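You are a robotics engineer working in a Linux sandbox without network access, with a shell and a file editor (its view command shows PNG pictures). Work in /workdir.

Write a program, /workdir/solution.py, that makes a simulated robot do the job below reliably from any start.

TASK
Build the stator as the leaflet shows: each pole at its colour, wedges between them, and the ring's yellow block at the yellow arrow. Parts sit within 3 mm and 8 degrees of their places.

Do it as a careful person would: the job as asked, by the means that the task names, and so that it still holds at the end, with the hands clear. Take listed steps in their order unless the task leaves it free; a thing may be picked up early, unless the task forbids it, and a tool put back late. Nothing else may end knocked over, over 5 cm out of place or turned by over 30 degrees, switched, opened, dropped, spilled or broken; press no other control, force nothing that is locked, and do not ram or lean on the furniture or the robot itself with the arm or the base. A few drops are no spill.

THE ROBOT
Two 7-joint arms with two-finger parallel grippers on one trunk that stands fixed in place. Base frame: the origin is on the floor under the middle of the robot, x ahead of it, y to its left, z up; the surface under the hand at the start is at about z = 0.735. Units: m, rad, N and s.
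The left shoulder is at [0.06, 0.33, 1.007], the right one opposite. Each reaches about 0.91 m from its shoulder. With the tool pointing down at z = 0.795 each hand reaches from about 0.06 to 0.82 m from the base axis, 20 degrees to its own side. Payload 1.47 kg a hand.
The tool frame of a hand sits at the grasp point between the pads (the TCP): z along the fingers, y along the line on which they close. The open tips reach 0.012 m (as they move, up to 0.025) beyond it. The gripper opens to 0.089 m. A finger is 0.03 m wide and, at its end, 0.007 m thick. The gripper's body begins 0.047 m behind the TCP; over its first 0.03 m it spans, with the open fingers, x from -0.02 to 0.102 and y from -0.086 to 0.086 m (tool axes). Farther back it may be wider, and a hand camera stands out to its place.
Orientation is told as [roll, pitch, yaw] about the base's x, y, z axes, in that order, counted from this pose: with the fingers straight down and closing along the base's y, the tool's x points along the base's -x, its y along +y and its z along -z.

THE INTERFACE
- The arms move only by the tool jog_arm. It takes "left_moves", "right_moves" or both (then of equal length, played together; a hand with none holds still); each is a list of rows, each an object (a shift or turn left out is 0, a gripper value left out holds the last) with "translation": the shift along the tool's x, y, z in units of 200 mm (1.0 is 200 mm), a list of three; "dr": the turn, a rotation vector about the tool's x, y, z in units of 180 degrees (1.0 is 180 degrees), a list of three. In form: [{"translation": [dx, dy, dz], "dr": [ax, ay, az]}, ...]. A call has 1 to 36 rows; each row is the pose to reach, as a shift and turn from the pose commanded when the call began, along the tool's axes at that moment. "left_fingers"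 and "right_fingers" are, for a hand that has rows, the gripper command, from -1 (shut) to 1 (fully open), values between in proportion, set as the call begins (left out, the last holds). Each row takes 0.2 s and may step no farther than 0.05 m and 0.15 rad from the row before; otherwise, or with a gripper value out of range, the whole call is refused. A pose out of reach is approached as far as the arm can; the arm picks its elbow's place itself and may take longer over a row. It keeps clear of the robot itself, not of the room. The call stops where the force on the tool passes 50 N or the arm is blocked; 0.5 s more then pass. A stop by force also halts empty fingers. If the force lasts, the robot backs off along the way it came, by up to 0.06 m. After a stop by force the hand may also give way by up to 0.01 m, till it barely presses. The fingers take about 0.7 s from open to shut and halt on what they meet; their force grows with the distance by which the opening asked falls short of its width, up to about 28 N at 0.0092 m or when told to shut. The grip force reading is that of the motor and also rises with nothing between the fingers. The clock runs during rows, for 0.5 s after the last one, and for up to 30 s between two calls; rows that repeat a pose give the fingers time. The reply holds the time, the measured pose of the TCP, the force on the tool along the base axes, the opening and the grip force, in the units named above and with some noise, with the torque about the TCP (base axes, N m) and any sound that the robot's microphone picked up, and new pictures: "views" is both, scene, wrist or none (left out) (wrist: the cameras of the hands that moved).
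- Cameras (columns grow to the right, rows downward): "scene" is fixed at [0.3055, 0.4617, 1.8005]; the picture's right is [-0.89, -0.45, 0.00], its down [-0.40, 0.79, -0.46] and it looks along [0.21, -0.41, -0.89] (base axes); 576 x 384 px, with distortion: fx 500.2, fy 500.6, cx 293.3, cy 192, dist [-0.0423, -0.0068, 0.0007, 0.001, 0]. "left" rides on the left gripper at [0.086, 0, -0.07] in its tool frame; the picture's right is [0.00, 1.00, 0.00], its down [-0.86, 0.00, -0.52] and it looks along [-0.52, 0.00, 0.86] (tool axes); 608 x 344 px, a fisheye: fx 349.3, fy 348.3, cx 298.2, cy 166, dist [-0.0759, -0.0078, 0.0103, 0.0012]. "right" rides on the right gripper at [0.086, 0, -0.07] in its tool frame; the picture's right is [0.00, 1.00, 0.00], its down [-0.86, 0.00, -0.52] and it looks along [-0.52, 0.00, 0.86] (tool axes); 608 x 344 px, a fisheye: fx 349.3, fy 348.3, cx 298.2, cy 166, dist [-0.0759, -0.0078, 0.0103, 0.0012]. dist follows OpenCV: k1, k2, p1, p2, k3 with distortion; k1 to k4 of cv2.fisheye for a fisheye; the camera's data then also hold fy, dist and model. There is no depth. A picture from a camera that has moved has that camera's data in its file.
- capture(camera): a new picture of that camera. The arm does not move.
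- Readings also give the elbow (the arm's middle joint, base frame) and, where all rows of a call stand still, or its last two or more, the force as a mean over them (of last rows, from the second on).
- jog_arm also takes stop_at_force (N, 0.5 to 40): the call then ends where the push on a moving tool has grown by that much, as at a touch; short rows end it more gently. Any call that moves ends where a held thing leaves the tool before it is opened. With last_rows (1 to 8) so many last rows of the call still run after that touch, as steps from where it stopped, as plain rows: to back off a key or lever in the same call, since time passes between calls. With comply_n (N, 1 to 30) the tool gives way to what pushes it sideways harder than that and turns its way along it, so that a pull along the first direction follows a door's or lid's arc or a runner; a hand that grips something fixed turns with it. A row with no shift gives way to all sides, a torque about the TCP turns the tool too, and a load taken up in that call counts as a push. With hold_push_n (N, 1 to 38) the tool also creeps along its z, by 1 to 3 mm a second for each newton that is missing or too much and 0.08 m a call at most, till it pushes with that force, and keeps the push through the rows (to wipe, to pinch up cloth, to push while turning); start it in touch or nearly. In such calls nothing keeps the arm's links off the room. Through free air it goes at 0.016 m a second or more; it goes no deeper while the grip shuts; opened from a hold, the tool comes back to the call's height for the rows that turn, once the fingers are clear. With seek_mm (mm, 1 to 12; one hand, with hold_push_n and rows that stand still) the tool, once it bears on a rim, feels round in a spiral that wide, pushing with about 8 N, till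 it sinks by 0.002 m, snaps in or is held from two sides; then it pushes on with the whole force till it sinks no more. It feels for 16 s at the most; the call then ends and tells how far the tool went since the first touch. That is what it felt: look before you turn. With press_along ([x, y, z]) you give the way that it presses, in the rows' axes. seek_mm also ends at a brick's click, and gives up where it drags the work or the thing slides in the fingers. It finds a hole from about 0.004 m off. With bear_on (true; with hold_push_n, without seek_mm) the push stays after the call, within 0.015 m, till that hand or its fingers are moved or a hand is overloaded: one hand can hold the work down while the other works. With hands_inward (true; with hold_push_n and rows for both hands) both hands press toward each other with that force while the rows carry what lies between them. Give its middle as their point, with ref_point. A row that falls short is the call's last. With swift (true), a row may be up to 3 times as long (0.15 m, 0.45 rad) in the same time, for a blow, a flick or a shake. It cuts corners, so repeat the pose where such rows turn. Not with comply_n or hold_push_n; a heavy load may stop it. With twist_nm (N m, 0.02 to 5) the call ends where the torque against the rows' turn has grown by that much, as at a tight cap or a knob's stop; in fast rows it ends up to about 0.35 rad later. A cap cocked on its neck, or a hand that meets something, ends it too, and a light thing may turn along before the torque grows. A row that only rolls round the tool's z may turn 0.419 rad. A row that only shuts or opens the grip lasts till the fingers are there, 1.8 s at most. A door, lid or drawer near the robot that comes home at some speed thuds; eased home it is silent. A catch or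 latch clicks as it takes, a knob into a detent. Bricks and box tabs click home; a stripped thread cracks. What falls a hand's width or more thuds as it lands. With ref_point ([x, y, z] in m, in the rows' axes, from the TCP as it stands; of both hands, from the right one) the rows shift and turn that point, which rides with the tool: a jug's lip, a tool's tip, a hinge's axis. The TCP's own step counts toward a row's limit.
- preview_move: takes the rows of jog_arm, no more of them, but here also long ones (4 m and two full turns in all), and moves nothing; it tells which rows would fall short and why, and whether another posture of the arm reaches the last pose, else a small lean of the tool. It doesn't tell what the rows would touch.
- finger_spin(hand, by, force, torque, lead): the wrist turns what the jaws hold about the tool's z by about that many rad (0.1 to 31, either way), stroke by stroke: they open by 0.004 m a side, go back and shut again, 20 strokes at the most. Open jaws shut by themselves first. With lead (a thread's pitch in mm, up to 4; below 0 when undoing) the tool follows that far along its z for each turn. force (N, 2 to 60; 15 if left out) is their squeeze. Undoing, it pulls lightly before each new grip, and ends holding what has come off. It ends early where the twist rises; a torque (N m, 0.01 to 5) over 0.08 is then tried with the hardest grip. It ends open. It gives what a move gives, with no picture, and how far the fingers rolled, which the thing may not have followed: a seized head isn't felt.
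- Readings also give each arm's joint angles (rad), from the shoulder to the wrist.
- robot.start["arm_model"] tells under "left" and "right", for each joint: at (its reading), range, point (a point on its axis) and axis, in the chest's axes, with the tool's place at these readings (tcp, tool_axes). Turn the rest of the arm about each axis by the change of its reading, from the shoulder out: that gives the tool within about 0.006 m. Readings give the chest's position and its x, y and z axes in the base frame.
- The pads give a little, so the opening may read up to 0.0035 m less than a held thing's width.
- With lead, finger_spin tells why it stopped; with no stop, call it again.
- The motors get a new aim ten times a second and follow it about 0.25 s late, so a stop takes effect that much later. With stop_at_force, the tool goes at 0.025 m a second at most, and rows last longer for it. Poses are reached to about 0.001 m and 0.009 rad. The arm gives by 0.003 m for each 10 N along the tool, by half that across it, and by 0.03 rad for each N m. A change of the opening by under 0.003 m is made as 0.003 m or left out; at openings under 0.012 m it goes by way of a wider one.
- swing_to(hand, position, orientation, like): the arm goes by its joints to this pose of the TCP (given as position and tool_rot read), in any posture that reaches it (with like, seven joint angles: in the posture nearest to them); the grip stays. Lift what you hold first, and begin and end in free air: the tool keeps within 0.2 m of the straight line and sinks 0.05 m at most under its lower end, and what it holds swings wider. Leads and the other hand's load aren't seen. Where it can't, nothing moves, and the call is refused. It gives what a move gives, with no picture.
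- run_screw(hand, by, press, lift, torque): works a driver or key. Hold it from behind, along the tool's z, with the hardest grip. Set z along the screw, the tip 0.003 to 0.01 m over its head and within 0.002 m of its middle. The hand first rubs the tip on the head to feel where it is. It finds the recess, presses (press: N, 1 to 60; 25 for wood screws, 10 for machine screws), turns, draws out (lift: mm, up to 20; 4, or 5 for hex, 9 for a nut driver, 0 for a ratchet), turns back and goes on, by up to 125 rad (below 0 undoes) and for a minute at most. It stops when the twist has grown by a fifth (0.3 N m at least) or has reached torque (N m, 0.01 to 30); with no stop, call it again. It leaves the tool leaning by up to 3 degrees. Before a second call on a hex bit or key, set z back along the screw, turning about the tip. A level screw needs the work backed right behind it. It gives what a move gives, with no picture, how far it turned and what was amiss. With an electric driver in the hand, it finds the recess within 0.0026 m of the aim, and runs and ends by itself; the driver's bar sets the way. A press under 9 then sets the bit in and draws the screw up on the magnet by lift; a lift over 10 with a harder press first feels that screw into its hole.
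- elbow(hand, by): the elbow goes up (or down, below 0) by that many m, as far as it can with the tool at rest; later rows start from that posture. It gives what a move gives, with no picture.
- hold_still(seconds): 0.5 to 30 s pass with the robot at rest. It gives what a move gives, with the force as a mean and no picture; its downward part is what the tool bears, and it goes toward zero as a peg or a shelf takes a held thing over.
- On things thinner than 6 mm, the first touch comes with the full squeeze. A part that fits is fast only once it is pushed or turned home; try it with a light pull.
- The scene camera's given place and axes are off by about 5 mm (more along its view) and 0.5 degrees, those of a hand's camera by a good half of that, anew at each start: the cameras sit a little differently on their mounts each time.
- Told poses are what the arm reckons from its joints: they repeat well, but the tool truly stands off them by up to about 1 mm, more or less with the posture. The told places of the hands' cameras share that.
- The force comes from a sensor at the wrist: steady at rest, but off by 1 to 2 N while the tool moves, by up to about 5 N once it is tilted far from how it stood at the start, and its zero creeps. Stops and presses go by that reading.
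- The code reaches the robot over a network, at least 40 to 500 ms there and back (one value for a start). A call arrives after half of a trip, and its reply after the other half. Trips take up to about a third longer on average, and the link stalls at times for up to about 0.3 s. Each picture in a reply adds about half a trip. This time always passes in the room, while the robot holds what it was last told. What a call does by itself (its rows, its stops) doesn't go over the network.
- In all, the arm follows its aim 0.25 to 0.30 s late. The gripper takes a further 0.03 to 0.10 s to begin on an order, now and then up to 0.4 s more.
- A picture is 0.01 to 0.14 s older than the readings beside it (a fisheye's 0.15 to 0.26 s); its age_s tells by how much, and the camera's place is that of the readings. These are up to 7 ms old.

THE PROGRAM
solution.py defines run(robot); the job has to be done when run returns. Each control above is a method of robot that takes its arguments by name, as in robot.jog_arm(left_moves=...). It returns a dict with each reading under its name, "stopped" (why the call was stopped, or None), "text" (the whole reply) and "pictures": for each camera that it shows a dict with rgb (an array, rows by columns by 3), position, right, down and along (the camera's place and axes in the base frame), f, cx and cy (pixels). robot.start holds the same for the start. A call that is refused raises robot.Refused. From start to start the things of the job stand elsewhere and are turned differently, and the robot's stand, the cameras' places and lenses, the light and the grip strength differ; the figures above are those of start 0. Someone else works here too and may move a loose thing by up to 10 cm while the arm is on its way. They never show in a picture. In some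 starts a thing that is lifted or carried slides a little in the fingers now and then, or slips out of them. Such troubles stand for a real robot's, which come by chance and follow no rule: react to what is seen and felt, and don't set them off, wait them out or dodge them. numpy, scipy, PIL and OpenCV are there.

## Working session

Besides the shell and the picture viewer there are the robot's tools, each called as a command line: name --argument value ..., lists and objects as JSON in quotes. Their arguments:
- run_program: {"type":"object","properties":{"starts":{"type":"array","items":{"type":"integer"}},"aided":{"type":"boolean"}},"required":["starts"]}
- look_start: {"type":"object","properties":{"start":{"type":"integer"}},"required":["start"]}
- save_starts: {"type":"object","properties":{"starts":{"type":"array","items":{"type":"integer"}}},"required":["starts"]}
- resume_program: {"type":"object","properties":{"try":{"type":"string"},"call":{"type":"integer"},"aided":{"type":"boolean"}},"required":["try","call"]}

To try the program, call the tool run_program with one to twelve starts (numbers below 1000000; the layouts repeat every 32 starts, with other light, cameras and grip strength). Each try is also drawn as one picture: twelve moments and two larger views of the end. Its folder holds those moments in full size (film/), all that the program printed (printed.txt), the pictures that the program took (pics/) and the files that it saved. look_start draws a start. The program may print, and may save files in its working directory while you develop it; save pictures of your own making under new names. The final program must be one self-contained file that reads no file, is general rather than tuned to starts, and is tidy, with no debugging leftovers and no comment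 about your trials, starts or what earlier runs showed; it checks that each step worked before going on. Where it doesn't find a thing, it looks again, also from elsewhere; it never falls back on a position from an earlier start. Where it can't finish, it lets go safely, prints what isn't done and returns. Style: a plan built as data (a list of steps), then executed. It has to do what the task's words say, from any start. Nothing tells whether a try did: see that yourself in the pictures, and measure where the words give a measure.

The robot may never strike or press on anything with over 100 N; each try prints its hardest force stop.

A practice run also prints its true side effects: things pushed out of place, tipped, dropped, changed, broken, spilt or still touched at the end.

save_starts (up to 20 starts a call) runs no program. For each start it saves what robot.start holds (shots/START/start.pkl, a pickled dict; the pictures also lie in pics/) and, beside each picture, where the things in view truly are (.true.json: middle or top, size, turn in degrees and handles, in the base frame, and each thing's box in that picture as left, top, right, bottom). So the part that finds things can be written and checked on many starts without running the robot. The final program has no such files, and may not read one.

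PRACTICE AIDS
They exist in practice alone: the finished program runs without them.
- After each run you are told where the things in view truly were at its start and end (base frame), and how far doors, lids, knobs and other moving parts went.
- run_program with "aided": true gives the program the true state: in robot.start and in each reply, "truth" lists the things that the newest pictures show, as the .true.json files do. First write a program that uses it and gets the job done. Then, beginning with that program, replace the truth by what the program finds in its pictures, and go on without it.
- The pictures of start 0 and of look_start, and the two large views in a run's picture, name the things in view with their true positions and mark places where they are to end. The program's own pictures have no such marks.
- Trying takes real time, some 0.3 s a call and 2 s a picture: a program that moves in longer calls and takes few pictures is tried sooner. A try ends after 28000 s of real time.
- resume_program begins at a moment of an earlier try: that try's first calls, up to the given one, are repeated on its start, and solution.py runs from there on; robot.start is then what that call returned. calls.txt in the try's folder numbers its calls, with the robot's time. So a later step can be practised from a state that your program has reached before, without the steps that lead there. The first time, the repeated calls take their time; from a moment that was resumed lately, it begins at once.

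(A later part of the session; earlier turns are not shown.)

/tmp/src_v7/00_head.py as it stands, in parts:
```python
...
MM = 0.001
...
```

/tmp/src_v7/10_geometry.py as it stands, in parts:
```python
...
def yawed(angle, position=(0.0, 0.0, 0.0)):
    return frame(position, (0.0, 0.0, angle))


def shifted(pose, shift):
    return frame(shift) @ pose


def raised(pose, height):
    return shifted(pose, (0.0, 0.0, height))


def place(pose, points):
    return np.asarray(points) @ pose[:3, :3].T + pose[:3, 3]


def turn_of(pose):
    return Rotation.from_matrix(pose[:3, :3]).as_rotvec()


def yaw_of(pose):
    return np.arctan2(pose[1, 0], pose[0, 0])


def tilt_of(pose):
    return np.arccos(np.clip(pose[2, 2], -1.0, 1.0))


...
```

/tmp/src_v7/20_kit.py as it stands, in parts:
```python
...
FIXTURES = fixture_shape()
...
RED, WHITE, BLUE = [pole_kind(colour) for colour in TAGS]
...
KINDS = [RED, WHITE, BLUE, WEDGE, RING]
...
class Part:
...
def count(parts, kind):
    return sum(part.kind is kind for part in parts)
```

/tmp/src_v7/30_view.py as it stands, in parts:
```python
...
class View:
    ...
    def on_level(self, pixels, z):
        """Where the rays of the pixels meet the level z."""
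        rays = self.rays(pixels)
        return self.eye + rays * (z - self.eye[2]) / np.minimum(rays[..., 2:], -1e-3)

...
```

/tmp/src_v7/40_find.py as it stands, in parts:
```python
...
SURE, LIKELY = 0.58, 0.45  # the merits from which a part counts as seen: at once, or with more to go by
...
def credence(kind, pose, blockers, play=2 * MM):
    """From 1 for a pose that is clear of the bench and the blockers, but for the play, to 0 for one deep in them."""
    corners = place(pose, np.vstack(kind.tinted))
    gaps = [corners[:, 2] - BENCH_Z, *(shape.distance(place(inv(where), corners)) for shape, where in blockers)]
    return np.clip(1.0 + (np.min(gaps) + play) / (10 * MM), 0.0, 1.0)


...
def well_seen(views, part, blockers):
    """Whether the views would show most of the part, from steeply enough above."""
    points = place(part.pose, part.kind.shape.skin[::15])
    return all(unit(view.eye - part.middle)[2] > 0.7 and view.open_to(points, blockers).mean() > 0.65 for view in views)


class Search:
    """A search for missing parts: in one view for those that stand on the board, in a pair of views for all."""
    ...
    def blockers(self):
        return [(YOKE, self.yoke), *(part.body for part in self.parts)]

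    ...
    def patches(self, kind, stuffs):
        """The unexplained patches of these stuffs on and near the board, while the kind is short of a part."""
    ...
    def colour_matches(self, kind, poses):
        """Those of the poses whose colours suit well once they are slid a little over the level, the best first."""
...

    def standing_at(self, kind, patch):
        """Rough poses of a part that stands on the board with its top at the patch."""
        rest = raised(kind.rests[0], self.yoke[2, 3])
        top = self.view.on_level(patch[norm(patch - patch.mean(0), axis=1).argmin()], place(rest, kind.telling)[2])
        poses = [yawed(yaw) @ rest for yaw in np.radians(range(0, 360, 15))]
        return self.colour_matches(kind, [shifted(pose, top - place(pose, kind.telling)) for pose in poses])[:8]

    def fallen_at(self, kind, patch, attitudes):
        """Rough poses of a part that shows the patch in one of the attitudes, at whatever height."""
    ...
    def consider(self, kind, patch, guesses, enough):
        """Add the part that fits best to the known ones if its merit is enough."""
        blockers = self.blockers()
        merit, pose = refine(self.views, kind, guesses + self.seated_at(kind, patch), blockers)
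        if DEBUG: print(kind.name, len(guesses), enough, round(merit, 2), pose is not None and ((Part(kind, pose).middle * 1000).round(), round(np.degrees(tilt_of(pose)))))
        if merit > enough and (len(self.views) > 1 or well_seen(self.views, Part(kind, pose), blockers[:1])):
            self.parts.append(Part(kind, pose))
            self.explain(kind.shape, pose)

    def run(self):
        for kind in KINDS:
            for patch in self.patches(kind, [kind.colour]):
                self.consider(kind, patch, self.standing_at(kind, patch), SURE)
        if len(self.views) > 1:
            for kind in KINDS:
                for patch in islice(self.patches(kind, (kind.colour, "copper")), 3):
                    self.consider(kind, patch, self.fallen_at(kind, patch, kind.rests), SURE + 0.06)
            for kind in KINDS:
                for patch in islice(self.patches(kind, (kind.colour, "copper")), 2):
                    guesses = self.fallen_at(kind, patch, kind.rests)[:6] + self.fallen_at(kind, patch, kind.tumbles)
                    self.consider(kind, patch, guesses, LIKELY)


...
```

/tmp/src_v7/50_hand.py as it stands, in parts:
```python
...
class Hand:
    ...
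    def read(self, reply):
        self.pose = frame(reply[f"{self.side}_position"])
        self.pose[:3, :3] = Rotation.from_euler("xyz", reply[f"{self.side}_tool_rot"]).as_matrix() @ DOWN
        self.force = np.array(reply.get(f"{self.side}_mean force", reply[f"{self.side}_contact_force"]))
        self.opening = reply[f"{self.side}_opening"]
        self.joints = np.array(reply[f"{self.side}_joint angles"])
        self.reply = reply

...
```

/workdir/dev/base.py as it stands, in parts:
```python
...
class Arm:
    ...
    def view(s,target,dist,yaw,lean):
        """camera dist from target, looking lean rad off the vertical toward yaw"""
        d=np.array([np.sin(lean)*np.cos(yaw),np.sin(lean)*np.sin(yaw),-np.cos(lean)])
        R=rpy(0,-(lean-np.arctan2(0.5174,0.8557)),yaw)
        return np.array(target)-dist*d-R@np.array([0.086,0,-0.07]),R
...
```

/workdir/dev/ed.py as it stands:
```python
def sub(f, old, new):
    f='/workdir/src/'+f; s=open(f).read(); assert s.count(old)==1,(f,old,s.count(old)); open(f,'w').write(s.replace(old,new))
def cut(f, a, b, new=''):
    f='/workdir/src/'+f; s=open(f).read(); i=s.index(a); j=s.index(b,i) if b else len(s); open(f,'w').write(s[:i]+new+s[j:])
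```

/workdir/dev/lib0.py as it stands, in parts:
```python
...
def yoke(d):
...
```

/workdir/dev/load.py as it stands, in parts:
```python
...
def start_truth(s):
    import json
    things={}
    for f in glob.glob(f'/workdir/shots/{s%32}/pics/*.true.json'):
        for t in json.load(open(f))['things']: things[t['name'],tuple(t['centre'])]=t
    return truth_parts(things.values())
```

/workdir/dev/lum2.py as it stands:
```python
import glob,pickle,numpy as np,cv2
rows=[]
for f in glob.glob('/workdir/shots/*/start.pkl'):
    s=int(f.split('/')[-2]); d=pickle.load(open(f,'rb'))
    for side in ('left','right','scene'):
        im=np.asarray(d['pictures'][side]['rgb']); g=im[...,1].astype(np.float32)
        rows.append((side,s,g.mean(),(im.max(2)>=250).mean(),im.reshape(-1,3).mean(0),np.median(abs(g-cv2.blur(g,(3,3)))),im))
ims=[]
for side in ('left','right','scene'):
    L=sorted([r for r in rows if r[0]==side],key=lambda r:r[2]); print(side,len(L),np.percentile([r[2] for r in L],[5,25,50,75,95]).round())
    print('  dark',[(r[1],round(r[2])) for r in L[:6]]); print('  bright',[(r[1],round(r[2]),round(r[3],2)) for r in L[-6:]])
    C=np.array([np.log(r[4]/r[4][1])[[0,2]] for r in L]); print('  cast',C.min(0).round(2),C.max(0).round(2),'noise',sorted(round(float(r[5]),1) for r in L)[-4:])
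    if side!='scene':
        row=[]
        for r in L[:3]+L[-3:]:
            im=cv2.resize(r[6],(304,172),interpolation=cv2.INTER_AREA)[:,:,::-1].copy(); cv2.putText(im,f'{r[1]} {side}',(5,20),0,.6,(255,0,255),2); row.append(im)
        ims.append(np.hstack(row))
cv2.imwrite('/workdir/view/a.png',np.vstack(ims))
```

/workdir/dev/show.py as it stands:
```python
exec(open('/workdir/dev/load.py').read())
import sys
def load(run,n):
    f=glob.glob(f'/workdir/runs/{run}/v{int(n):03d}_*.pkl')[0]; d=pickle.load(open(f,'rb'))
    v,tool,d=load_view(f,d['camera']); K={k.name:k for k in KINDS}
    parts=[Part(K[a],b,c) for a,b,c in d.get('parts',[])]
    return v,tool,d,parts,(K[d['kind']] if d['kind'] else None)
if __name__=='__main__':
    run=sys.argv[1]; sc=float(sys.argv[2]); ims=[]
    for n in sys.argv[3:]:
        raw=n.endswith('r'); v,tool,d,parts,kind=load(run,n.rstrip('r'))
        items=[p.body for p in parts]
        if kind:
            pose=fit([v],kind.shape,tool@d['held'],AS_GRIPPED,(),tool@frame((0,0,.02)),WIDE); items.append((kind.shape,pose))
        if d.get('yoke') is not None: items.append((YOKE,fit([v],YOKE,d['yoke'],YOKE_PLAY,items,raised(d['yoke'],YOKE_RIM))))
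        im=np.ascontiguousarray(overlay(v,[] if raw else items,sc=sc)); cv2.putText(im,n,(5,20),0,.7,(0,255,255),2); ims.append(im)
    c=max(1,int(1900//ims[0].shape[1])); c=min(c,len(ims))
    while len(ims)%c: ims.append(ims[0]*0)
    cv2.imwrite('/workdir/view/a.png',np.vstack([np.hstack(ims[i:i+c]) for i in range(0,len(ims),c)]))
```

View /workdir/view/a.png

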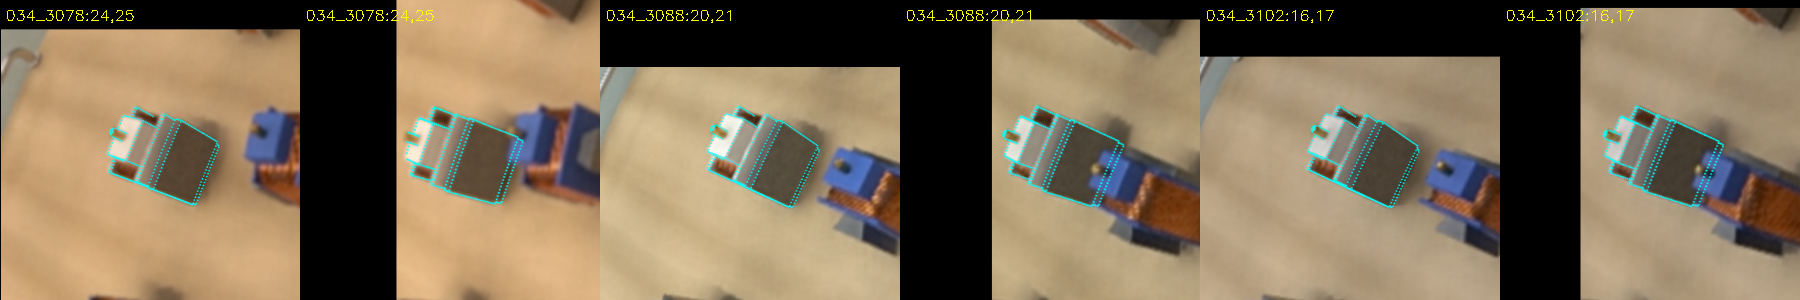

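```bash
cd /workdir && export OMP_NUM_THREADS=1; python - <<'E'
exec(open('dev/ed.py').read())
sub('40_find.py','''    def standing_at(self, kind, patch):
        """Rough poses of a part that stands on the board with its top at the patch."""
        rest = raised(kind.rests[0], self.yoke[2, 3])
        top = self.view.on_level(patch[norm(patch - patch.mean(0), axis=1).argmin()], place(rest, kind.telling)[2])
        poses = [yawed(yaw) @ rest for yaw in np.radians(range(0, 360, 15))]
        return self.colour_matches(kind, [shifted(pose, top - place(pose, kind.telling)) for pose in poses])[:8]
''','''    def standing_at(self, kind, patch, point):
        """Rough poses of a part that stands on the board with this point of it at the patch."""
        rest = raised(kind.rests[0], self.yoke[2, 3])
        spot = self.view.on_level(patch[norm(patch - patch.mean(0), axis=1).argmin()], place(rest, point)[2])
        poses = [yawed(yaw) @ rest for yaw in np.radians(range(0, 360, 15))]
        return self.colour_matches(kind, [shifted(pose, spot - place(pose, point)) for pose in poses])[:8]
''')
sub('40_find.py','''                self.consider(kind, patch, self.standing_at(kind, patch), SURE)
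''','''                self.consider(kind, patch, self.standing_at(kind, patch, kind.telling), SURE)
        for kind in KINDS:  # in glare, a pole may stand out by its coil alone
            for patch in islice(self.patches(kind, ["copper"]), 4):
                self.consider(kind, patch, self.standing_at(kind, patch, kind.shape.middle), SURE)
''')
sub('40_find.py','''        if merit > enough and (len(self.views) > 1 or well_seen(self.views, Part(kind, pose), blockers[:1])):
''','''        if (merit > enough and merit * credence(kind, pose, [(FIXTURES, self.yoke)], 4 * MM) > enough
                and (len(self.views) > 1 or well_seen(self.views, Part(kind, pose), blockers[:1]))):
''')
E
cat > dev/tw.py <<'E'
# tw.py run n[,m] ... : search with what was known at that view
exec(open('/workdir/dev/show.py').read().split("if __name__")[0])
DEBUG=int(os.environ.get('D',1))
for a in sys.argv[1:]:
    run,ns=a.split(':'); run=f'{run.split("_")[0]}_start{run.split("_")[1]}'; L=[load(run,n) for n in ns.split(',')]
    views=[l[0] for l in L]; yoke=L[0][2]['yoke']; parts=L[0][3]
    n=len(parts); t=time.time(); print('--',a,'missing',[k.name for k in KINDS if count(parts,k)<len(k.seats)])
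    S=Search(views,yoke,parts); S.run(); print('  t',round(time.time()-t,1),[(p.kind.name,(p.middle*1000).round().tolist(),round(np.degrees(yaw_of(p.pose))-90),round(np.degrees(tilt_of(p.pose)))) for p in parts[n:]])
E
python dev/tw.py 034_3078:7 034_3078:12,13 034_3088:7 034_3088:12,13 034_3102:5 034_3102:10,11
```

```text
-- 034_3078:7 missing ['red pole', 'white pole', 'blue pole', 'wedge', 'ring']
red pole 8 0.58 0.71 (array([620.,  65., 785.]), 0)
red pole 8 0.58 0.74 (array([809.,  53., 785.]), 0)
blue pole 8 0.58 0.72 (array([725.,  61., 785.]), 0)
blue pole 8 0.58 0.64 (array([628., 122., 785.]), 0)
white pole 8 0.58 0.64 (array([798., 142., 785.]), 0)
white pole 8 0.58 0.64 (array([708., 142., 785.]), 0)
  t 0.8 [('red pole', [620.0, 65.0, 785.0], -91, 0), ('red pole', [809.0, 53.0, 785.0], -222, 0), ('blue pole', [725.0, 61.0, 785.0], -167, 0), ('blue pole', [628.0, 122.0, 785.0], -168, 0), ('white pole', [798.0, 142.0, 785.0], 0, 0), ('white pole', [708.0, 142.0, 785.0], 0, 0)]
-- 034_3078:12,13 missing ['white pole', 'wedge']
white pole 8 0.58 0.68 (array([707., 142., 783.]), 0)
white pole 8 0.58 0.58 (array([798., 142., 785.]), 0)
  t 2.5 [('white pole', [707.0, 142.0, 783.0], 0, 0), ('white pole', [798.0, 142.0, 785.0], 0, 0)]
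-- 034_3088:7 missing ['red pole', 'white pole', 'blue pole', 'wedge', 'ring']
red pole 8 0.58 0.7 (array([798., 115., 784.]), 0)
red pole 8 0.58 0.63 (array([618., 115., 784.]), 0)
blue pole 8 0.58 0.62 (array([705., 115., 784.]), 0)
blue pole 8 0.58 0.64 (array([616., 190., 784.]), 0)
white pole 8 0.58 0.53 (array([782., 199., 784.]), 0)
white pole 8 0.58 0.65 (array([707., 192., 784.]), 0)
  t 0.9 [('red pole', [798.0, 115.0, 784.0], -90, 0), ('red pole', [618.0, 115.0, 784.0], -90, 0), ('blue pole', [705.0, 115.0, 784.0], -270, 0), ('blue pole', [616.0, 190.0, 784.0], -270, 0), ('white pole', [707.0, 192.0, 784.0], 0, 0)]
-- 034_3088:12,13 missing ['white pole']
white pole 8 0.58 0.6 (array([707., 191., 784.]), 0)
white pole 8 0.58 0.59 (array([782., 198., 785.]), 0)
  t 3.8 [('white pole', [707.0, 191.0, 784.0], 0, 0), ('white pole', [782.0, 198.0, 785.0], -179, 0)]
-- 034_3102:5 missing ['red pole', 'white pole', 'blue pole', 'wedge', 'ring']
red pole 8 0.58 0.72 (array([799., 117., 784.]), 0)
red pole 8 0.58 0.7 (array([601., 101., 784.]), 0)
blue pole 8 0.58 0.65 (array([616., 191., 784.]), 0)
blue pole 8 0.58 0.59 (array([706., 117., 784.]), 0)
white pole 8 0.58 0.59 (array([797., 193., 784.]), 0)
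  t 0.7 [('red pole', [799.0, 117.0, 784.0], -90, 0), ('red pole', [601.0, 101.0, 784.0], 24, 0), ('blue pole', [616.0, 191.0, 784.0], 90, 0), ('blue pole', [706.0, 117.0, 784.0], -270, 0), ('white pole', [797.0, 193.0, 784.0], 0, 0)]
-- 034_3102:10,11 missing ['white pole']
white pole 8 0.58 0.58 (array([708., 193., 784.]), 0)
white pole 8 0.58 0.56 (array([798., 193., 786.]), 0)
   patch 319 [795. 196. 799.]
white pole 12 0.6399999999999999 0.19 (array([809., 218., 815.]), 90)
   patch 319 [795. 196. 799.]
   patch 319 [795. 196. 799.]
white pole 18 0.45 0.19 (array([809., 218., 815.]), 90)
  t 15.2 [('white pole', [708.0, 193.0, 784.0], 0, 0)]
```

```bash
cd /workdir && export OMP_NUM_THREADS=1; python - <<'E'
exec(open('dev/ed.py').read())
sub('40_find.py','''                    guesses = self.fallen_at(kind, patch, kind.rests)[:6] + self.fallen_at(kind, patch, kind.tumbles)
''','''                    guesses = [*self.standing_at(kind, patch, kind.shape.middle)[:3],
                               *self.fallen_at(kind, patch, kind.rests)[:6], *self.fallen_at(kind, patch, kind.tumbles)]
''')
E
dev/lg2.sh 034_start3101 1 12 1100 | cut -c1-1100; for r in 3090 3095; do echo "## $r"; dev/lg2.sh 034_start$r 1 14 600; done
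```

```text
!! GAINS {'left': 6, 'right': 1} v1 v2 v3 v4 v5 v6 v7 v8 v9 v10 v11 v12 v13 | stock 1 new 3 missing ['white pole', 'blue pole', 'wedge', 'ring'] 1.2 v14 | stock 1 new [('wedge', [587, -261, 779], 0), ('wedge', [587, -323, 779], 0), ('wedge', [587, -199, 779], 0), ('wedge', [652, -323, 779], 0), ('wedge', [652, -199, 779], 0), ('ring', [773, -264 v15 v16 | stock 2 new [] missing ['white pole', 'blue pole', 'wedge'] 149.9 v17 v18 | stock 2 new [('white pole', [593, 186, 801], 93)] missing ['white pole', 'blue pole', 'wedge'] 108.3 v19 v20 | stock 2 new [] missing ['white pole', 'blue pole', 'wedge'] 120.7 v21 v22 | weak 0.5 | weak 0.4 | stock 2 lost ['white pole'] new [('white pole', [682, 216, 799], 88)] missing ['white pole', 'blue pole', 'wedge'] 94.3 v23 v24 | stock 2 new [('white pole', [806, 179, 760], 179)] missing ['blue pole', 'wedge'] 30.8 v25 v26 | stock 2 new [] missing ['blue pole', 'wedge'] 0.4 v27 v28 | stock 2 new [('wedge', [652, -263, 778], 0), ('blue pole', [610, 209, 759], 100)] 27.9 v29 | sight 0.6
== red pole right 0 0.7 lean 20.2 [617.9 115.4 781.8] tilt 0.2 gripcost 0.1 gap 6.0 -> [744.6 -25. 758.3] 0 | gripped 18.0 18.0 v30 | in hand 0.6 | down [0. 0.2 28.1] F [-0.6 0.4 -1.6] True  v31 | in hand 0.7 | down [0. -0.2 -0.4] F [-0.7 0.6 -0.2] True  v32 | check [0.2 -0.2 -0.] 0.5 v33 | sight 0.6
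== red pole left 1 1.2 lean 30.0 [808.7 104.9 784.1] tilt 0.1 gripcost 0.4 gap 6.0 -> [659.9 -73.9 758.4] 0 | gripped 13.9 14.0 v34 | in hand 0.6 | down [-0.3 0.3 0.1] F [0.5 -0.9 2.1] False  v35 | check [-0.4 0.1 0.2] 0.6 v36 v37 | sight 0.0 | weak 0.4 | weak 0.0 | stock 2 lost ['white pole', 'blue pole'] new [('white pole', [707, 193, 785], 0), ('blue pole', [616, 191, 785], 0)] 8.9 v38 | weak 0.5 | sight 0.4 | stock 1 lost ['white pole'] new [] missing ['white pole'] 0.1 v39 v40 | weak 0.4 | stock 2 lost ['white pole'] new [('white pole', [781, 201, 801], 110)] missing ['white pole'] 68.0 v41 | weak 0.5 | weak 0.4 | stock 1 lost ['blue pole'] new [] missing ['white pole', 'blue pole'] 0.2 v42 | weak 0.5 | stock 1 new [] missing ['white pole', 'blue pole'] 0.6 v43 v44 | weak 0.2 | stock 2 lost ['white pole'] new [] missing ['white pole', 'blue pole'] 81.0 v45 v46 | stock 2 new [] missing ['white pole', 'blue pole'] 92.6 v47 v48 | stock 2 new [('white pole', [795, 202, 814], 90)] missing ['white pole', 'blue pole'] 84.2 v49 v50 | stock 2 new [] missing ['white pole', 'blue pole'] 86
== white pole left 0 0.9 lean 20.0 [707.5 191.8 783.4] tilt 0.0 gripcost 0.3 gap 6.0 -> [702.2 -0.5 758.4] 0 | gripped 13.9 14.0 v58 | in hand 0.6 | down [-0. 0.3 -0.8] F [-0.1 0.2 -0.1] True  v59 | check [0.2 -0.3 1.7] 0.5 v60 v61 | weak 0.4 | sight 0.4 | stock 2 lost ['white pole'] new [] missing ['white pole'] 60.4 v62 | stock 1 new [] missing ['white pole'] 0.0 v63 | weak 0.5 | stock 1 new [] missing ['white pole'] 0.6 v64 v65 | stock 2 new [('white pole', [816, 210, 811], 84)] 36.8 v66 v67 | sight 0.3 | stock 2 lost ['white pole'] new [] missing ['white pole'] 17.2 v68 | weak 0.5 | stock 1 new [] missing ['white pole'] 0.0 v69 | weak 0.4 | stock 1 new [] missing ['white pole'] 0.7 v70 v71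 | stock 2 new [('white pole', [795, 201, 818], 93)] 23.5 v72 v73 | weak 0.5 | sight 0.5
== white pole left None 11.9 lean 52.0 [795.6 202.6 829.] tilt 91.6 gripcost 1.7 gap 6.0 -> [635.8 120.3 746.4] 0
!! seat white pole 2 of 2: the fingers met something on their way to the white pole [790.7 197.8 848.9] 837.2 v74 v75 v76 | weak 0.5 | weak 0.4 | stock 2 lost ['white pole'] new [] missing ['white pole'] 53.9 v77 | stock 1 new [] missing ['white pole'] 0.1 v78 | weak 0.5 | stock 1 new [] missing ['white pole'] 0.7 v79 v80 | stock 2 new [('white pole', [795, 202, 814], 90)] 21.1 v81 v82 | weak 0.5 | sight 0.4 | stock 2 lost ['white pole'] new [] missing ['white pole'] 46.3 v83 | stock 1 new [] missing ['white pole'] 0.1 v84 | weak 0.4 | stock 1 new [] missing ['white pole'] 0.9 v85 v86 | stock 2 new [] missing ['white pole'] 47.3 v87 v88 | stock 2 new [('white pole', [797, 202, 816], 91)] 16.7 v89 v90 | sight 0.2 | stock 2 lost ['white pole'] new [] missing ['white pole'] 22.3 v91 | stock 1 new [] missing ['white pole'] 0.1 v92 | weak 0.5 | stock 1 new [] missing ['white pole'] 2.2 v93 v94 | stock 2 new [('white pole', [795, 202, 815], 90)] 27.1 v95 v96 | weak 0.5 | sight 0.4 | stock 2 lost ['white pole'] new [] missing ['white pole'] 21.5 v97 | stock 1 new [] missing ['white pole'] 0
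!! seat white pole 2 of 2: no white pole is to be seen and reached [743.4 272.8 911.2] 1453.1 v123 v124 v125 | stock 2 new [] missing ['white pole'] 27.9 v126 | weak 0.5 | weak 0.4 | stock 1 lost ['blue pole'] new [] missing ['white pole', 'blue pole'] 0.1 v127 | stock 1 new [] missing ['white pole', 'blue pole'] 1.5 v128 v129 | stock 2 new [] missing ['white pole', 'blue pole'] 59.8 v130 v131 | stock 2 new [('white pole', [593, 192, 814], 93)] missing ['blue pole'] 34.3 v132 v133 | stock 2 new [] missing ['blue pole'] 19.0 v134 v135 | weak 0.3 | stock 2 lost ['white pole'] new [('blue pole', [616, 190, 784], 0)] missing ['white pole'] 30.1 v136 v137 | stock 2 new [] missing ['white pole'] 0.1 v138 v139 | stock 2 new [] missing ['white pole'] 26.8 v140 v141 | stock 2 new [] missing ['white pole'] 14.5 v142 v143 | stock 2 new [] missing ['white pole'] 22.5 v144 v145 | stock 2 new [] missing ['white pole'] 39.9 v146 v147 | stock 2 new [] missing ['white pole'] 18.1 v148 v149 | stock 2 new [] missing ['white pole'] 59.5 v150 v151 | stock 2 new [] missing ['white pole'] 31.2 v152 v153 | 
== white pole left None 12.2 lean 50.0 [794. 204.8 799.] tilt 91.5 gripcost 1.9 gap 6.0 -> [591.7 290.3 746.5] 0
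!! seat white pole 2 of 2: the fingers met something on their way to the white pole [783.8 201.5 844.] 1977.6 v162 v163 v164 | weak 0.4 v165 v166 | sight 0.4 | stock 2 lost ['white pole'] new [('white pole', [815, 211, 805], 83)] 28.3 v167 v168 | sight 0.3 | stock 2 lost ['white pole'] new [] missing ['white pole'] 16.2 v169 | weak 0.4 | weak 0.3 | stock 1 lost ['blue pole', 'blue pole'] new [] missing ['white pole', 'blue pole'] 0.2 v170 | weak 0.5 | stock 1 new [] missing ['white pole', 'blue pole'] 1.5 v171 v172 | stock 2 new [('blue pole', [722, 100, 782], 0)] missing ['white pole', 'blue pole'] 69.1 v173 v174 | stock 2 new [] missing ['white pole', 'blue pole'] 33.3 v175 v176 | stock 2 new [('white pole', [795, 202, 815], 91)] missing ['blue pole'] 59.0 v177 v178 | weak 0.5 | stock 2 new [('blue pole', [616, 190, 786], 0)] 3.5 v179 v180 | sight 0.3 | stock 2 lost ['white pole'] new [] missing ['white pole'] 45.7 v181 | weak 0.4 | stock 1 new [] missing ['white pole'] 0.0 v182 | stock 1 new [] missing ['white pole'] 0.7 v183 v184 | stock 2 new [] missing ['white pole'] 37.1 v185 
!! seat white pole 2 of 2: no white pole is to be seen and reached [743.6 273.2 911.4] 2680.2 v217 v218 v219 | stock 2 new [('blue pole', [722, 101, 784], 0)] missing ['white pole'] 1.0 v220 | weak 0.4 | weak 0.5 | stock 1 new [] missing ['white pole'] 0.0 v221 | stock 1 new [] missing ['white pole'] 0.8 v222 v223 | stock 2 new [] missing ['white pole'] 41.7 v224 v225 | stock 2 new [] missing ['white pole'] 0.2 v226 v227 | stock 2 new [] missing ['white pole'] 21.0 v228 v229 | stock 2 new [] missing ['white pole'] 23.6 v230 v231 | stock 2 new [] missing ['white pole'] 40.5 v232 v233 | stock 2 new [] missing ['white pole'] 47.5 v234 v235 | stock 2 new [] missing ['white pole'] 19.5 v236 v237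 | stock 2 new [] missing ['white pole'] 47.8 v238 v239 | stock 2 new [] missing ['white pole'] 21.3 v240 v241 | weak 0.5 | stock 2 new [] missing ['white pole'] 23.0 v242 v243 | stock 2 new [] missing ['white pole'] 1.7 v244 v245 | stock 2 new [('white pole', [790, 228, 815], 88)] 17.5 v246 v247 | sight 0.3 | stock 2 lost ['white pole'] new [('white pole', [794, 208, 808], 90)] 17.0 v248 v249 | si
!! seat white pole 2 of 2: no white pole is to be seen and reached [743.6 273. 911.1] 3417.7 v276 v277 v278 | stock 2 new [('white pole', [782, 220, 820], 91)] 5.0 v279 v280 | sight 0.2 | stock 2 lost ['white pole'] new [('white pole', [814, 211, 800], 87)] 24.5 v281 v282 | sight 0.3 | stock 2 lost ['white pole'] new [] missing ['white pole'] 17.7 v283 | weak 0.5 | stock 1 new [] missing ['white pole'] 0.0 v284 | stock 1 new [] missing ['white pole'] 1.4 v285 v286 | stock 2 new [] missing ['white pole'] 42.0 v287 v288 | stock 2 new [] missing ['white pole'] 0.0 v289 v290 | stock 2 new [] missing ['white pole'] 18.7 v291 v292 | stock 2 new [] missing ['white pole'] 14.7 v293 v294 | stock 2 new [] missing ['white pole'] 27.2 v295 v296 | stock 2 new [] missing ['white pole'] 49.3 v297 v298 | stock 2 new [] missing ['white pole'] 20.7 v299 v300 | stock 2 new [] missing ['white pole'] 54.5 v301 v302 | stock 2 new [] missing ['white pole'] 7.5 v303 v304 | weak 0.4 | stock 2 lost ['blue pole'] new [] missing ['white pole', 'blue pole'] 79.0 v305 v306 | stock 2 new [] missing ['white pole', 
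## 3090

!! GAINS {'left': 6, 'right': 1} v1 v2 v3 v4 v5 v6 v7 | stock 1 new 4 missing ['white pole', 'wedge', 'ring'] 0.8 v8 v9 v10 v11 | stock 1 new [('wedge', [587, -262, 780], 0), ('wedge', [588, -324, 780], 0), ('wedge', [588, -200, 780], 0), ('wedge', [653, -323, 780], 0), ('wedge', [652, -262, 780], 0), ('wedge', [652, -20 v12 v13 | stock 2 new [] missing ['white pole'] 102.4 v14 v15 | stock 2 new [] missing ['white pole'] 82.7 v16 v17 | stock 2 new [] missing ['white pole'] 0.6 v18 v19 | stock 2 new [] missing ['white pole'] 51.9 v20 v21 | stock 2 new [('white pole', [707, 192, 784], 0)] missin
== red pole left 1 1.2 lean 30.1 [803. 98.7 783.6] tilt 0.1 gripcost 0.4 gap 6.0 -> [660. -74. 759.5] 0 | gripped 14.1 14.0 v39 | in hand 0.6 | down [0.2 -0.5 -1.7] F [-0.1 -0.6 -1.9] False  v40 | check [0.4 -0.2 -0.] 0.7 v41 | sight 0.6 | stock 1 new [] missing ['white pole'] 0.2
== red pole left 0 1.3 lean 29.9 [618.7 115.2 786.] tilt 0.1 gripcost 0.4 gap 6.0 -> [744.6 -25. 759.5] 0 | gripped 14.1 14.0 v42 | in hand 0.7 | down [0.3 0. 0.3] F [-0.9 1.3 1.8] False  v43 | check [-0.2 0.2 -0.5] 0.6 v44 | sight 0.5 | stock 1 new [] missing ['white pole'] 0.1
== white pole left 0 0.9 lean 20.0 [707.2 192.3 784.2] tilt 0.0 gripcost 0.3 gap 6.0 -> [702.2 -0.6 759.5] 0 | gripped 14.1 14.0 v45 | in hand 0.6 | down [-0.3 0.4 -0.4] F [0.4 1.3 0.3] False  v46 | check [0.1 -0.1 0.6] 0.6 v47 | stock 1 new [] missing ['white pole'] 0.1 v48 | stock 1 new [] missing ['white pole'] 1.2 v49 v50 | stock 2 new [] missing ['white pole'] 45.1 v51 v52 | stock 2 new [] missing ['white pole'] 0.3 v53 v54 | stock 2 new [] missing ['white pole'] 54.2 v55 v56 | stock 2 new [] missing ['white pole'] 26.3 v57 v58 | stock 2 new [] missing ['white pole'] 13.8 v59 v60 | stock 
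== white pole left None 8.4 lean 29.4 [812.9 186.2 785.9] tilt 1.2 gripcost 0.2 gap 6.0 -> [767.5 247.9 747.5] 0 | gripped 18.1 18.0 v74 | in hand 0.5 | set down [0.3 -0. 0.6] [0.6 0. -2.8] v75 | sight 0.5
== white pole left 1 1.6 lean 30.1 [769. 248.7 785.6] tilt 0.2 gripcost 0.4 gap 6.0 -> [702.4 -98.4 759.5] 0 | gripped 14.1 14.0 v76 | in hand 0.5 | down [0.3 0.2 0.3] F [-0.2 0.1 0.6] False  v77 | check [-0.3 -0.2 -0.2] 0.6 v78 | sight 0.6
== blue pole left 0 0.4 lean 20.2 [616. 190.7 784.6] tilt 0.3 gripcost 0.1 gap 6.0 -> [659.9 -25.1 759.5] 0 | gripped 18.1 18.0 | SLIP(row 4)
!! seat blue pole 1 of 2: the blue pole slipped out of the fingers [619.8 190.7 940.] 884.4 v79 v80 v81 | stock 2 new [('blue pole', [597, 117, 763], 90)] 12.8 v82 | sight 0.6
== blue pole left 1 1.1 lean 30.1 [721.6 101.9 787.3] tilt 0.2 gripcost 0.2 gap 6.0 -> [744.6 -73.9 759.5] 0 | gripped 18.1 18.0 v83 | in hand 0.6 | down [0.5 -0.2 -0.2] F [-0.6 0.3 -0.1] False  v84 | check [-0. -0.5 1.4] 0.6 v85 v86 | sight 0.7
== blue pole left None 17.0 lean 0.4 [597.2 116.4 763.4] tilt 89.6 gripcost 1.0 gap 6.0 -> [610.2 280.5 763.2] 90 | gripped 32.9 33.3 v87 | in hand 0.6 | set down [0.2 -0.2 0.1] [0.2 -0.2 -1.8] v88 v89 | stock 2 new [('blue pole', [593, 248, 764], 90)] 2.2 v90 v91 | sight 0.6
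== blue pole left None 8.9 lean 30.0 [592.6 247.7 763.1] tilt 90.0 gripcost 1.2 gap 6.0 -> [591.5 162.8 747.6] 0 | gripped 33.3 33.4 v92 | in hand 0.6 | set down [0.4 0. 0.3] [1. 0. -0.4] v93 | sight 0.7
== blue pole left 0 0.4 lean 20.0 [593. 163.5 785.1] tilt 0.0 gripcost 0.1 gap 6.0 -> [659.9 -25.1 759.5] 0 | gripped 18.1 18.0 v94 | in hand 0.6 | down [-0. -0. -0.1] F [1.3 -0.1 1.9] False  v95 | check [-0.2 0.3 0.1] 0.5 v96 | sight 0.6
== wedge left 1 0.9 lean 30.0 [587.5 -199.8 780.7] tilt 0.0 gripcost 0.2 gap 6.0 -> [726.9 -6.8 775.5] 0 | gripped 15.9 15.6 v97 | in hand 0.7 | down [0.4 -0.5 15.7] F [0.3 -0.4 -0.9] False  v98 | check [0.2 0.1 0.] 0.6 v99 | sight 0.6
## 3095

!! GAINS {'left': 4, 'right': 1} v1 v2 v3 v4 v5 | stock 1 new 4 missing ['white pole', 'wedge', 'ring'] 0.8 v6 v7 v8 v9 | stock 1 new [('wedge', [536, -313, 779], 0), ('wedge', [536, -375, 779], 0), ('wedge', [537, -251, 779], 0), ('wedge', [601, -375, 779], 0), ('wedge', [601, -251, 779], 0), ('wedge', [601, -31 v10 v11 | stock 2 new [] missing ['white pole'] 86.7 v12 v13 | stock 2 new [] missing ['white pole'] 74.1 v14 v15 | stock 2 new [] missing ['white pole'] 0.2 v16 v17 | stock 2 new [] missing ['white pole'] 54.7 v18 v19 | stock 2 new [('white pole', [675, 132, 783], 0)] missing ['white
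== red pole left 1 0.9 lean 20.0 [568.6 64.5 784.1] tilt 0.2 gripcost 0.3 gap 6.0 -> [609.8 -125.5 758.9] 0 | gripped 14.1 14.0 v37 | in hand 0.7 | down [-0. 0.1 0.3] F [0.4 -1.1 1.9] False  v38 | check [0.1 0.1 0.3] 0.6 v39 | sight 0.7 | stock 1 new [('white pole', [748, 140, 784], 0)] 0.9
== red pole right 0 1.1 lean 40.3 [749. 63.6 784.6] tilt 0.3 gripcost 0.4 gap 6.0 -> [694.5 -76.7 758.8] 0 | gripped 17.9 18.0 v40 | in hand 0.6 | down [0.2 -0.7 0.6] F [-0.3 -0.1 1.] True  v41 | check [0.1 -0.1 1.3] 0.5 v42 | sight 0.6
== white pole left 0 0.9 lean 20.0 [747.1 140.4 784.3] tilt 0.0 gripcost 0.3 gap 6.0 -> [652.2 -52.2 758.8] 0 | gripped 14.1 14.0 v43 | in hand 0.7 | down [-0.2 -0. -0.8] F [-0.4 -0.2 -2.4] True  v44 | check [0.2 -0.5 1.4] 0.6 v45 | sight 0.7
== white pole left 1 1.2 lean 40.1 [674.9 132.7 785.2] tilt 0.1 gripcost 0.4 gap 6.0 -> [652.1 -150. 758.9] 0 | gripped 17.9 18.0 v46 | in hand 0.6 | down [-0.2 -0.1 0.7] F [-1.4 -0.8 1.7] False  v47 | check [-0.1 0.4 0.7] 0.7 v48 | sight 0.7
== blue pole left 0 0.3 lean 10.2 [656.2 64.6 784.9] tilt 0.2 gripcost 0.0 gap 6.0 -> [609.8 -76.6 758.9] 0 | gripped 17.9 18.0 v49 | in hand 0.7 | down [0.3 0.4 -0.] F [-0.3 -0.2 -2.5] True  v50 | check [-0.6 -0. 2.1] 0.6 v51 | sight 0.6
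== blue pole left None 6.4 lean 0.2 [565.8 139.2 784.3] tilt 0.2 gripcost 0.0 gap 6.0 -> [542.5 111.9 746.8] 0 | gripped 17.9 18.0 v52 | in hand 0.6 | set down [-0.1 -0.2 0.5] [0.1 -0.1 -3.] v53 | sight 0.6
== blue pole left 1 0.7 lean 29.9 [542.4 111.5 784.8] tilt 0.1 gripcost 0.2 gap 6.0 -> [694.4 -125.6 758.8] 0 | gripped 17.9 18.0 v54 | in hand 0.6 | down [-0. -0.4 -0.1] F [-0.4 0.3 -0.9] True  v55 | check [0.1 -0.3 0.] 0.7 v56 | sight 0.6
== wedge left 1 0.8 lean 30.0 [536.7 -250.7 779.5] tilt 0.1 gripcost 0.2 gap 6.0 -> [676.8 -58.4 774.8] 0 | gripped 16.0 15.6 v57 | in hand 0.6 | down [-0. 0.2 15.5] F [-0.2 -0.2 -1.1] False  v58 | check [0. 0. 1.1] 0.6 v59 | sight 0.6
== wedge right 4 0.1 lean 0.1 [601.5 -312.6 779.7] tilt 0.1 gripcost 0.0 gap 6.0 -> [627.5 -143.8 774.9] 0 | gripped 15.7 15.6 v60 | in hand 0.8 | down [0.1 0.4 15.8] F [0. 0.6 0.4] False  v61 | check [0.2 -0. 1.] 0.7 v62 | sight 0.6
== wedge right 5 0.2 lean 0.1 [601. -373.9 780.] tilt 0.1 gripcost 0.0 gap 6.0 -> [676.8 -143.8 774.8] 0 | gripped 15.7 15.6 v63 | in hand 0.7 | down [0.4 0.7 16.3] F [0.7 2.2 0.9] False  v64 | check [0.4 0.1 0.9] 0.6 v65 | sight 0.6
== wedge right 3 0.4 lean 20.1 [535.9 -374.5 779.9] tilt 0.2 gripcost 0.1 gap 6.0 -> [602.8 -101. 774.9] 0 | gripped 16.0 15.6 v66 | in hand 0.6 | down [0. 0.2 15.2] F [0.5 -0.5 -0.2] False  v67 | check [0.2 0. 0.3] 0.7 v68 | sight 0.6
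== wedge right 2 0.6 lean 29.9 [536.3 -313.2 779.5] tilt 0.1 gripcost 0.2 gap 6.0 -> [627.5 -58.4 774.8] 0 | gripped 16.0 15.6 v69 | in hand 0.8 | down [0.4 -0.1 16.] F [0.3 -0.4 0.4] False  v70 | check [0.2 0.1 1.6] 0.8 v71 | sight 0.6
```

```bash
cd /workdir && export OMP_NUM_THREADS=1; cat > dev/sat.py <<'E'
import glob,pickle,numpy as np,cv2
ims=[]
for r,side in [('032_start5080','right'),('026_start2074','left'),('026_start2074','right'),('026_start2069','left'),('026_start2069','right')]+[(f'034_start{s}','left') for s in (3078,3088,3090,3095,3101,3102)]:
    fs=sorted(glob.glob(f'runs/{r}/v*_{side}.pkl'))[:12]
    P=[np.asarray(pickle.load(open(f,'rb'))['pictures'][side]['rgb']) for f in fs]
    print(r,side,np.mean([(p>247).mean((0,1)) for p in P],0).round(2),np.mean([p.mean((0,1)) for p in P],0).round())
    if r in('032_start5080','034_start3101','034_start3088'): ims+= [np.hstack([P[i] for i in (2,len(P)//2,-1)])]
cv2.imwrite('view/a.png',np.vstack(ims)[:,:,::-1])
E
python dev/sat.py; python dev/lum2.py | grep -v '^  cast' ; python dev/sat.py >/dev/null
```

```text
032_start5080 right [0.56 0.51 0.2 ] [210. 208. 183.]
026_start2074 left [0. 0. 0.] [120. 116.  97.]
026_start2074 right [0.61 0.59 0.35] [209. 206. 192.]
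026_start2069 left [0. 0. 0.] [90. 77. 58.]
026_start2069 right [0. 0. 0.] [113.  99.  76.]
034_start3078 left [0.69 0.64 0.29] [219. 213. 192.]
034_start3088 left [0.39 0.26 0.04] [198. 191. 157.]
034_start3090 left [0.6  0.58 0.29] [211. 208. 191.]
034_start3095 left [0.39 0.24 0.04] [196. 190. 161.]
034_start3101 left [0.75 0.73 0.59] [225. 222. 213.]
034_start3102 left [0.58 0.56 0.25] [210. 208. 189.]
left 132 [ 98. 107. 116. 126. 143.]
  dark [(5035, 49), (20, 85), (5093, 94), (5092, 94), (5000, 97), (5069, 97)]
  bright [(15, 144, np.float64(0.01)), (21, 145, np.float64(0.01)), (5025, 145, np.float64(0.01)), (5048, 145, np.float64(0.02)), (5042, 152, np.float64(0.04)), (5001, 156, np.float64(0.02))]
right 132 [ 88.  98. 105. 113. 129.]
  dark [(5000, 77), (5009, 78), (5096, 81), (3, 83), (5092, 87), (5070, 87)]
  bright [(5046, 133, np.float64(0.02)), (5083, 134, np.float64(0.02)), (5036, 135, np.float64(0.02)), (5086, 136, np.float64(0.0)), (2074, 218, np.float64(0.57)), (5080, 221, np.float64(0.61))]
scene 132 [ 96. 106. 111. 119. 137.]
  dark [(5013, 83), (5050, 87), (5074, 89), (6, 91), (5037, 93), (5000, 94)]
  bright [(5086, 142, np.float64(0.07)), (5003, 142, np.float64(0.03)), (5095, 143, np.float64(0.01)), (5036, 146, np.float64(0.23)), (5058, 149, np.float64(0.05)), (28, 154, np.float64(0.04))]
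```

View /workdir/view/a.png

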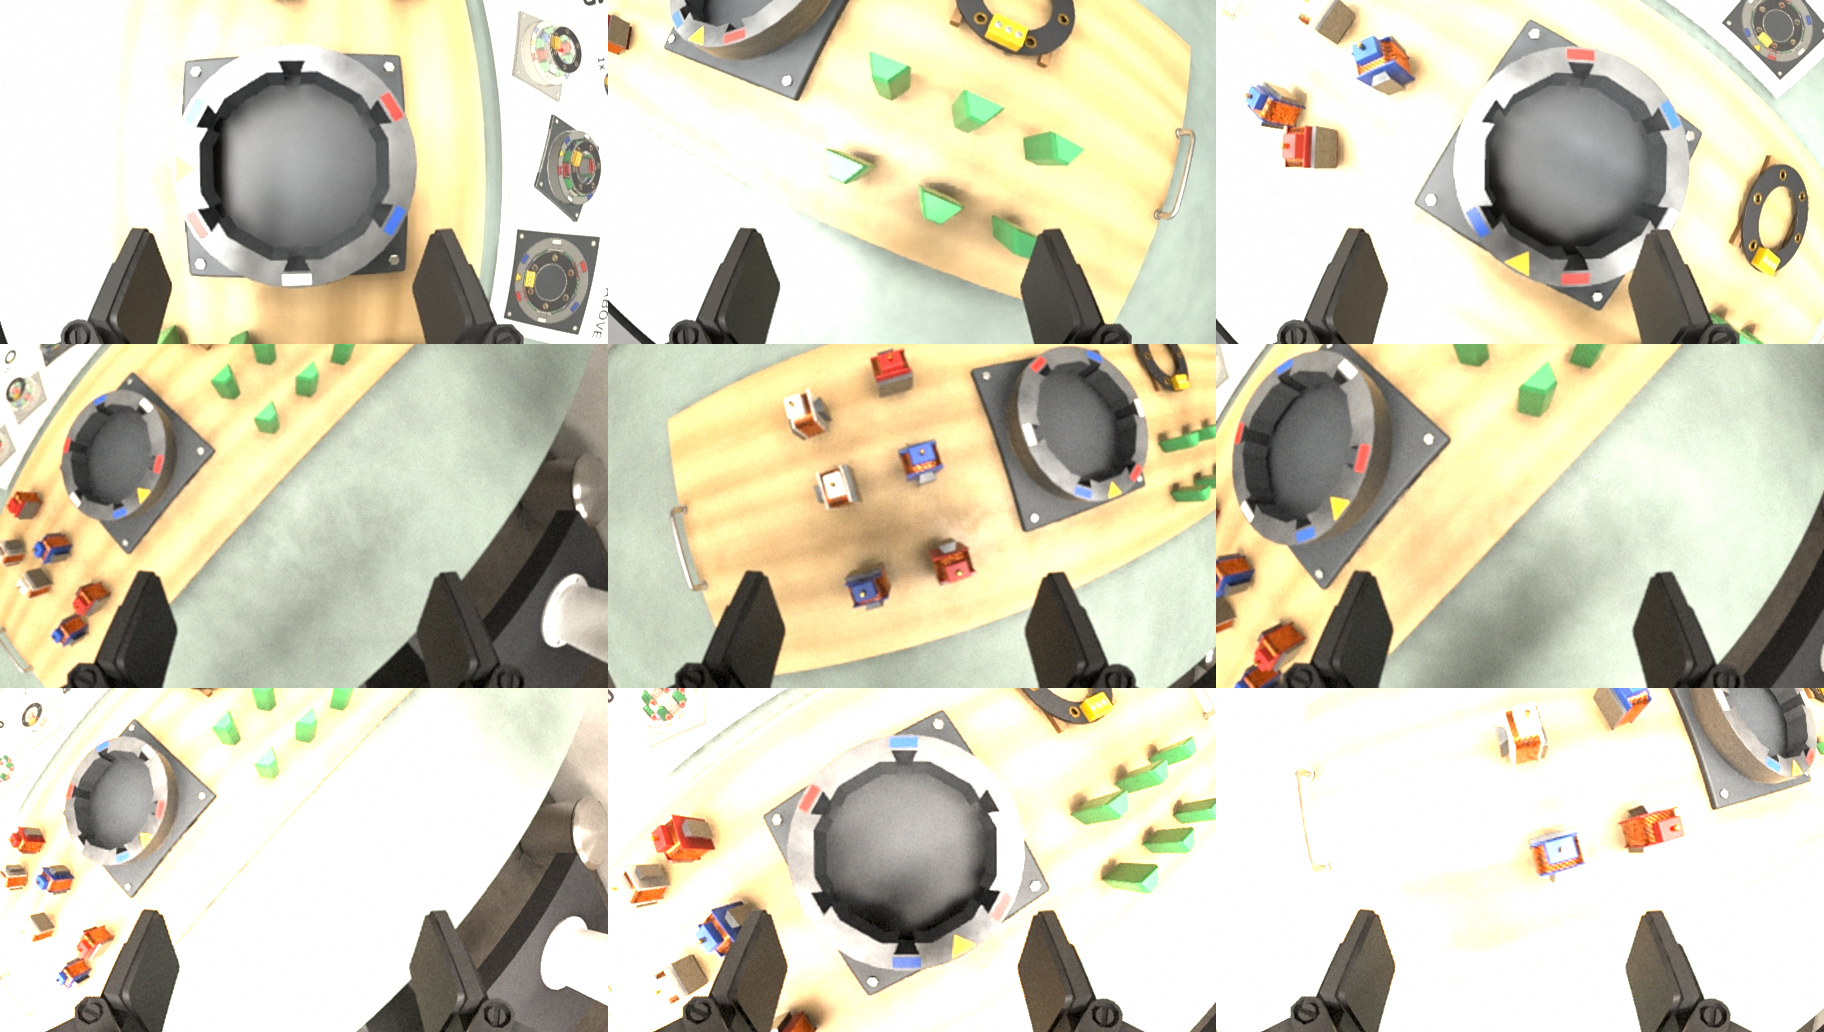

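```bash
cd /workdir && export OMP_NUM_THREADS=1; cat > dev/tw2.py <<'E'
# tw2.py run max : for left views (pairs), search for the poles with all loose poles forgotten
exec(open('/workdir/dev/show.py').read().split("if __name__")[0])
DEBUG=0
for s in sys.argv[2:]:
    run=f'034_start{s}'; _,T=start_truth(int(s)); T=[p for p in T if 'pole' in p.kind.name]
    ns=[int(f.split('/v')[-1][:3]) for f in sorted(glob.glob(f'/workdir/runs/{run}/v*_left.pkl'))]; ns=[n for n in ns if n<int(sys.argv[1])]
    L={n:load(run,n) for n in ns}; skip=-1
    for n in ns:
        v,tool,d,parts,kind=L[n]
        if n==skip or d.get('yoke') is None or kind or d['left_opening']<0.08: continue
        pair=n+1 in L and abs(norm(L[n+1][0].eye-v.eye)-0.08)<0.003
        views=[v,L[n+1][0]] if pair else [v]; skip=n+1 if pair else -1
        yoke=d['yoke']; parts=[p for p in parts if p.seat is not None or 'pole' not in p.kind.name]
        want=[p for p in T if p.kind is not RED and well_seen(views,p,[])]
        if not want or any(p.seat is not None and p.kind is not RED for p in parts): continue
        k=len(parts); t=time.time(); Search(views,yoke,parts).run(); new=[p for p in parts[k:] if 'pole' in p.kind.name]
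        good=lambda p,q: p.kind is q.kind and norm(p.middle-q.middle)<0.006 and norm(turn_of(inv(p.pose)@q.pose))<0.15
        print(s,n,len(views),'missed',[(q.kind.name,(q.middle*1000).round()[:2].tolist()) for q in want if not any(good(p,q) for p in new)],'of',len(want),'false',[(p.kind.name,(p.middle*1000).round().tolist(),round(np.degrees(tilt_of(p.pose)))) for p in new if not any(good(p,q) for q in T)],round(time.time()-t),flush=True)
E
(timeout 560 python dev/tw2.py 34 3078 3088 3090 > /tmp/a.txt 2>&1 &  timeout 560 python dev/tw2.py 34 3102 3095 3101 > /tmp/b.txt 2>&1; wait); cat /tmp/a.txt /tmp/b.txt
```

```text
3078 6 1 missed [('blue pole', [626.0, 122.0])] of 2 false [] 1
3078 7 1 missed [] of 4 false [] 1
3078 12 2 missed [] of 3 false [('red pole', [626.0, 122.0, 783.0], 1)] 4
3078 14 2 missed [] of 4 false [] 5
3088 6 1 missed [] of 1 false [] 1
3088 7 1 missed [('white pole', [782.0, 199.0])] of 4 false [] 1
3088 12 2 missed [] of 3 false [] 5
3088 14 2 missed [] of 4 false [] 19
3090 6 1 missed [] of 1 false [('red pole', [620.0, 119.0, 788.0], 0)] 1
3090 7 1 missed [('white pole', [707.0, 192.0]), ('white pole', [813.0, 186.0])] of 4 false [] 1
3090 12 2 missed [] of 2 false [] 18
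3090 14 2 missed [('white pole', [707.0, 192.0])] of 3 false [] 38
3090 32 2 missed [] of 2 false [] 6
3102 4 1 missed [] of 1 false [] 1
3102 5 1 missed [('white pole', [707.0, 192.0])] of 4 false [] 1
3102 10 2 missed [] of 3 false [] 23
3095 4 1 missed [] of 1 false [] 1
3095 5 1 missed [] of 4 false [] 1
3095 10 2 missed [] of 2 false [] 3
3095 12 2 missed [] of 4 false [] 8
3095 30 2 missed [] of 2 false [] 8
3095 32 2 missed [] of 1 false [] 2
3101 11 1 missed [] of 1 false [] 1
3101 12 1 missed [] of 1 false [] 2
3101 13 1 missed [('white pole', [707.0, 192.0]), ('blue pole', [615.0, 190.0]), ('white pole', [804.0, 178.0])] of 4 false [] 1
3101 15 2 missed [('white pole', [804.0, 178.0])] of 2 false [] 66
3101 17 2 missed [('blue pole', [615.0, 190.0])] of 2 false [('white pole', [593.0, 186.0, 801.0], 93)] 60
3101 19 2 missed [('white pole', [804.0, 178.0])] of 2 false [] 63
3101 21 2 missed [('white pole', [707.0, 192.0]), ('blue pole', [615.0, 190.0])] of 2 false [('white pole', [682.0, 216.0, 799.0], 88)] 62
3101 23 2 missed [] of 1 false [] 3
```

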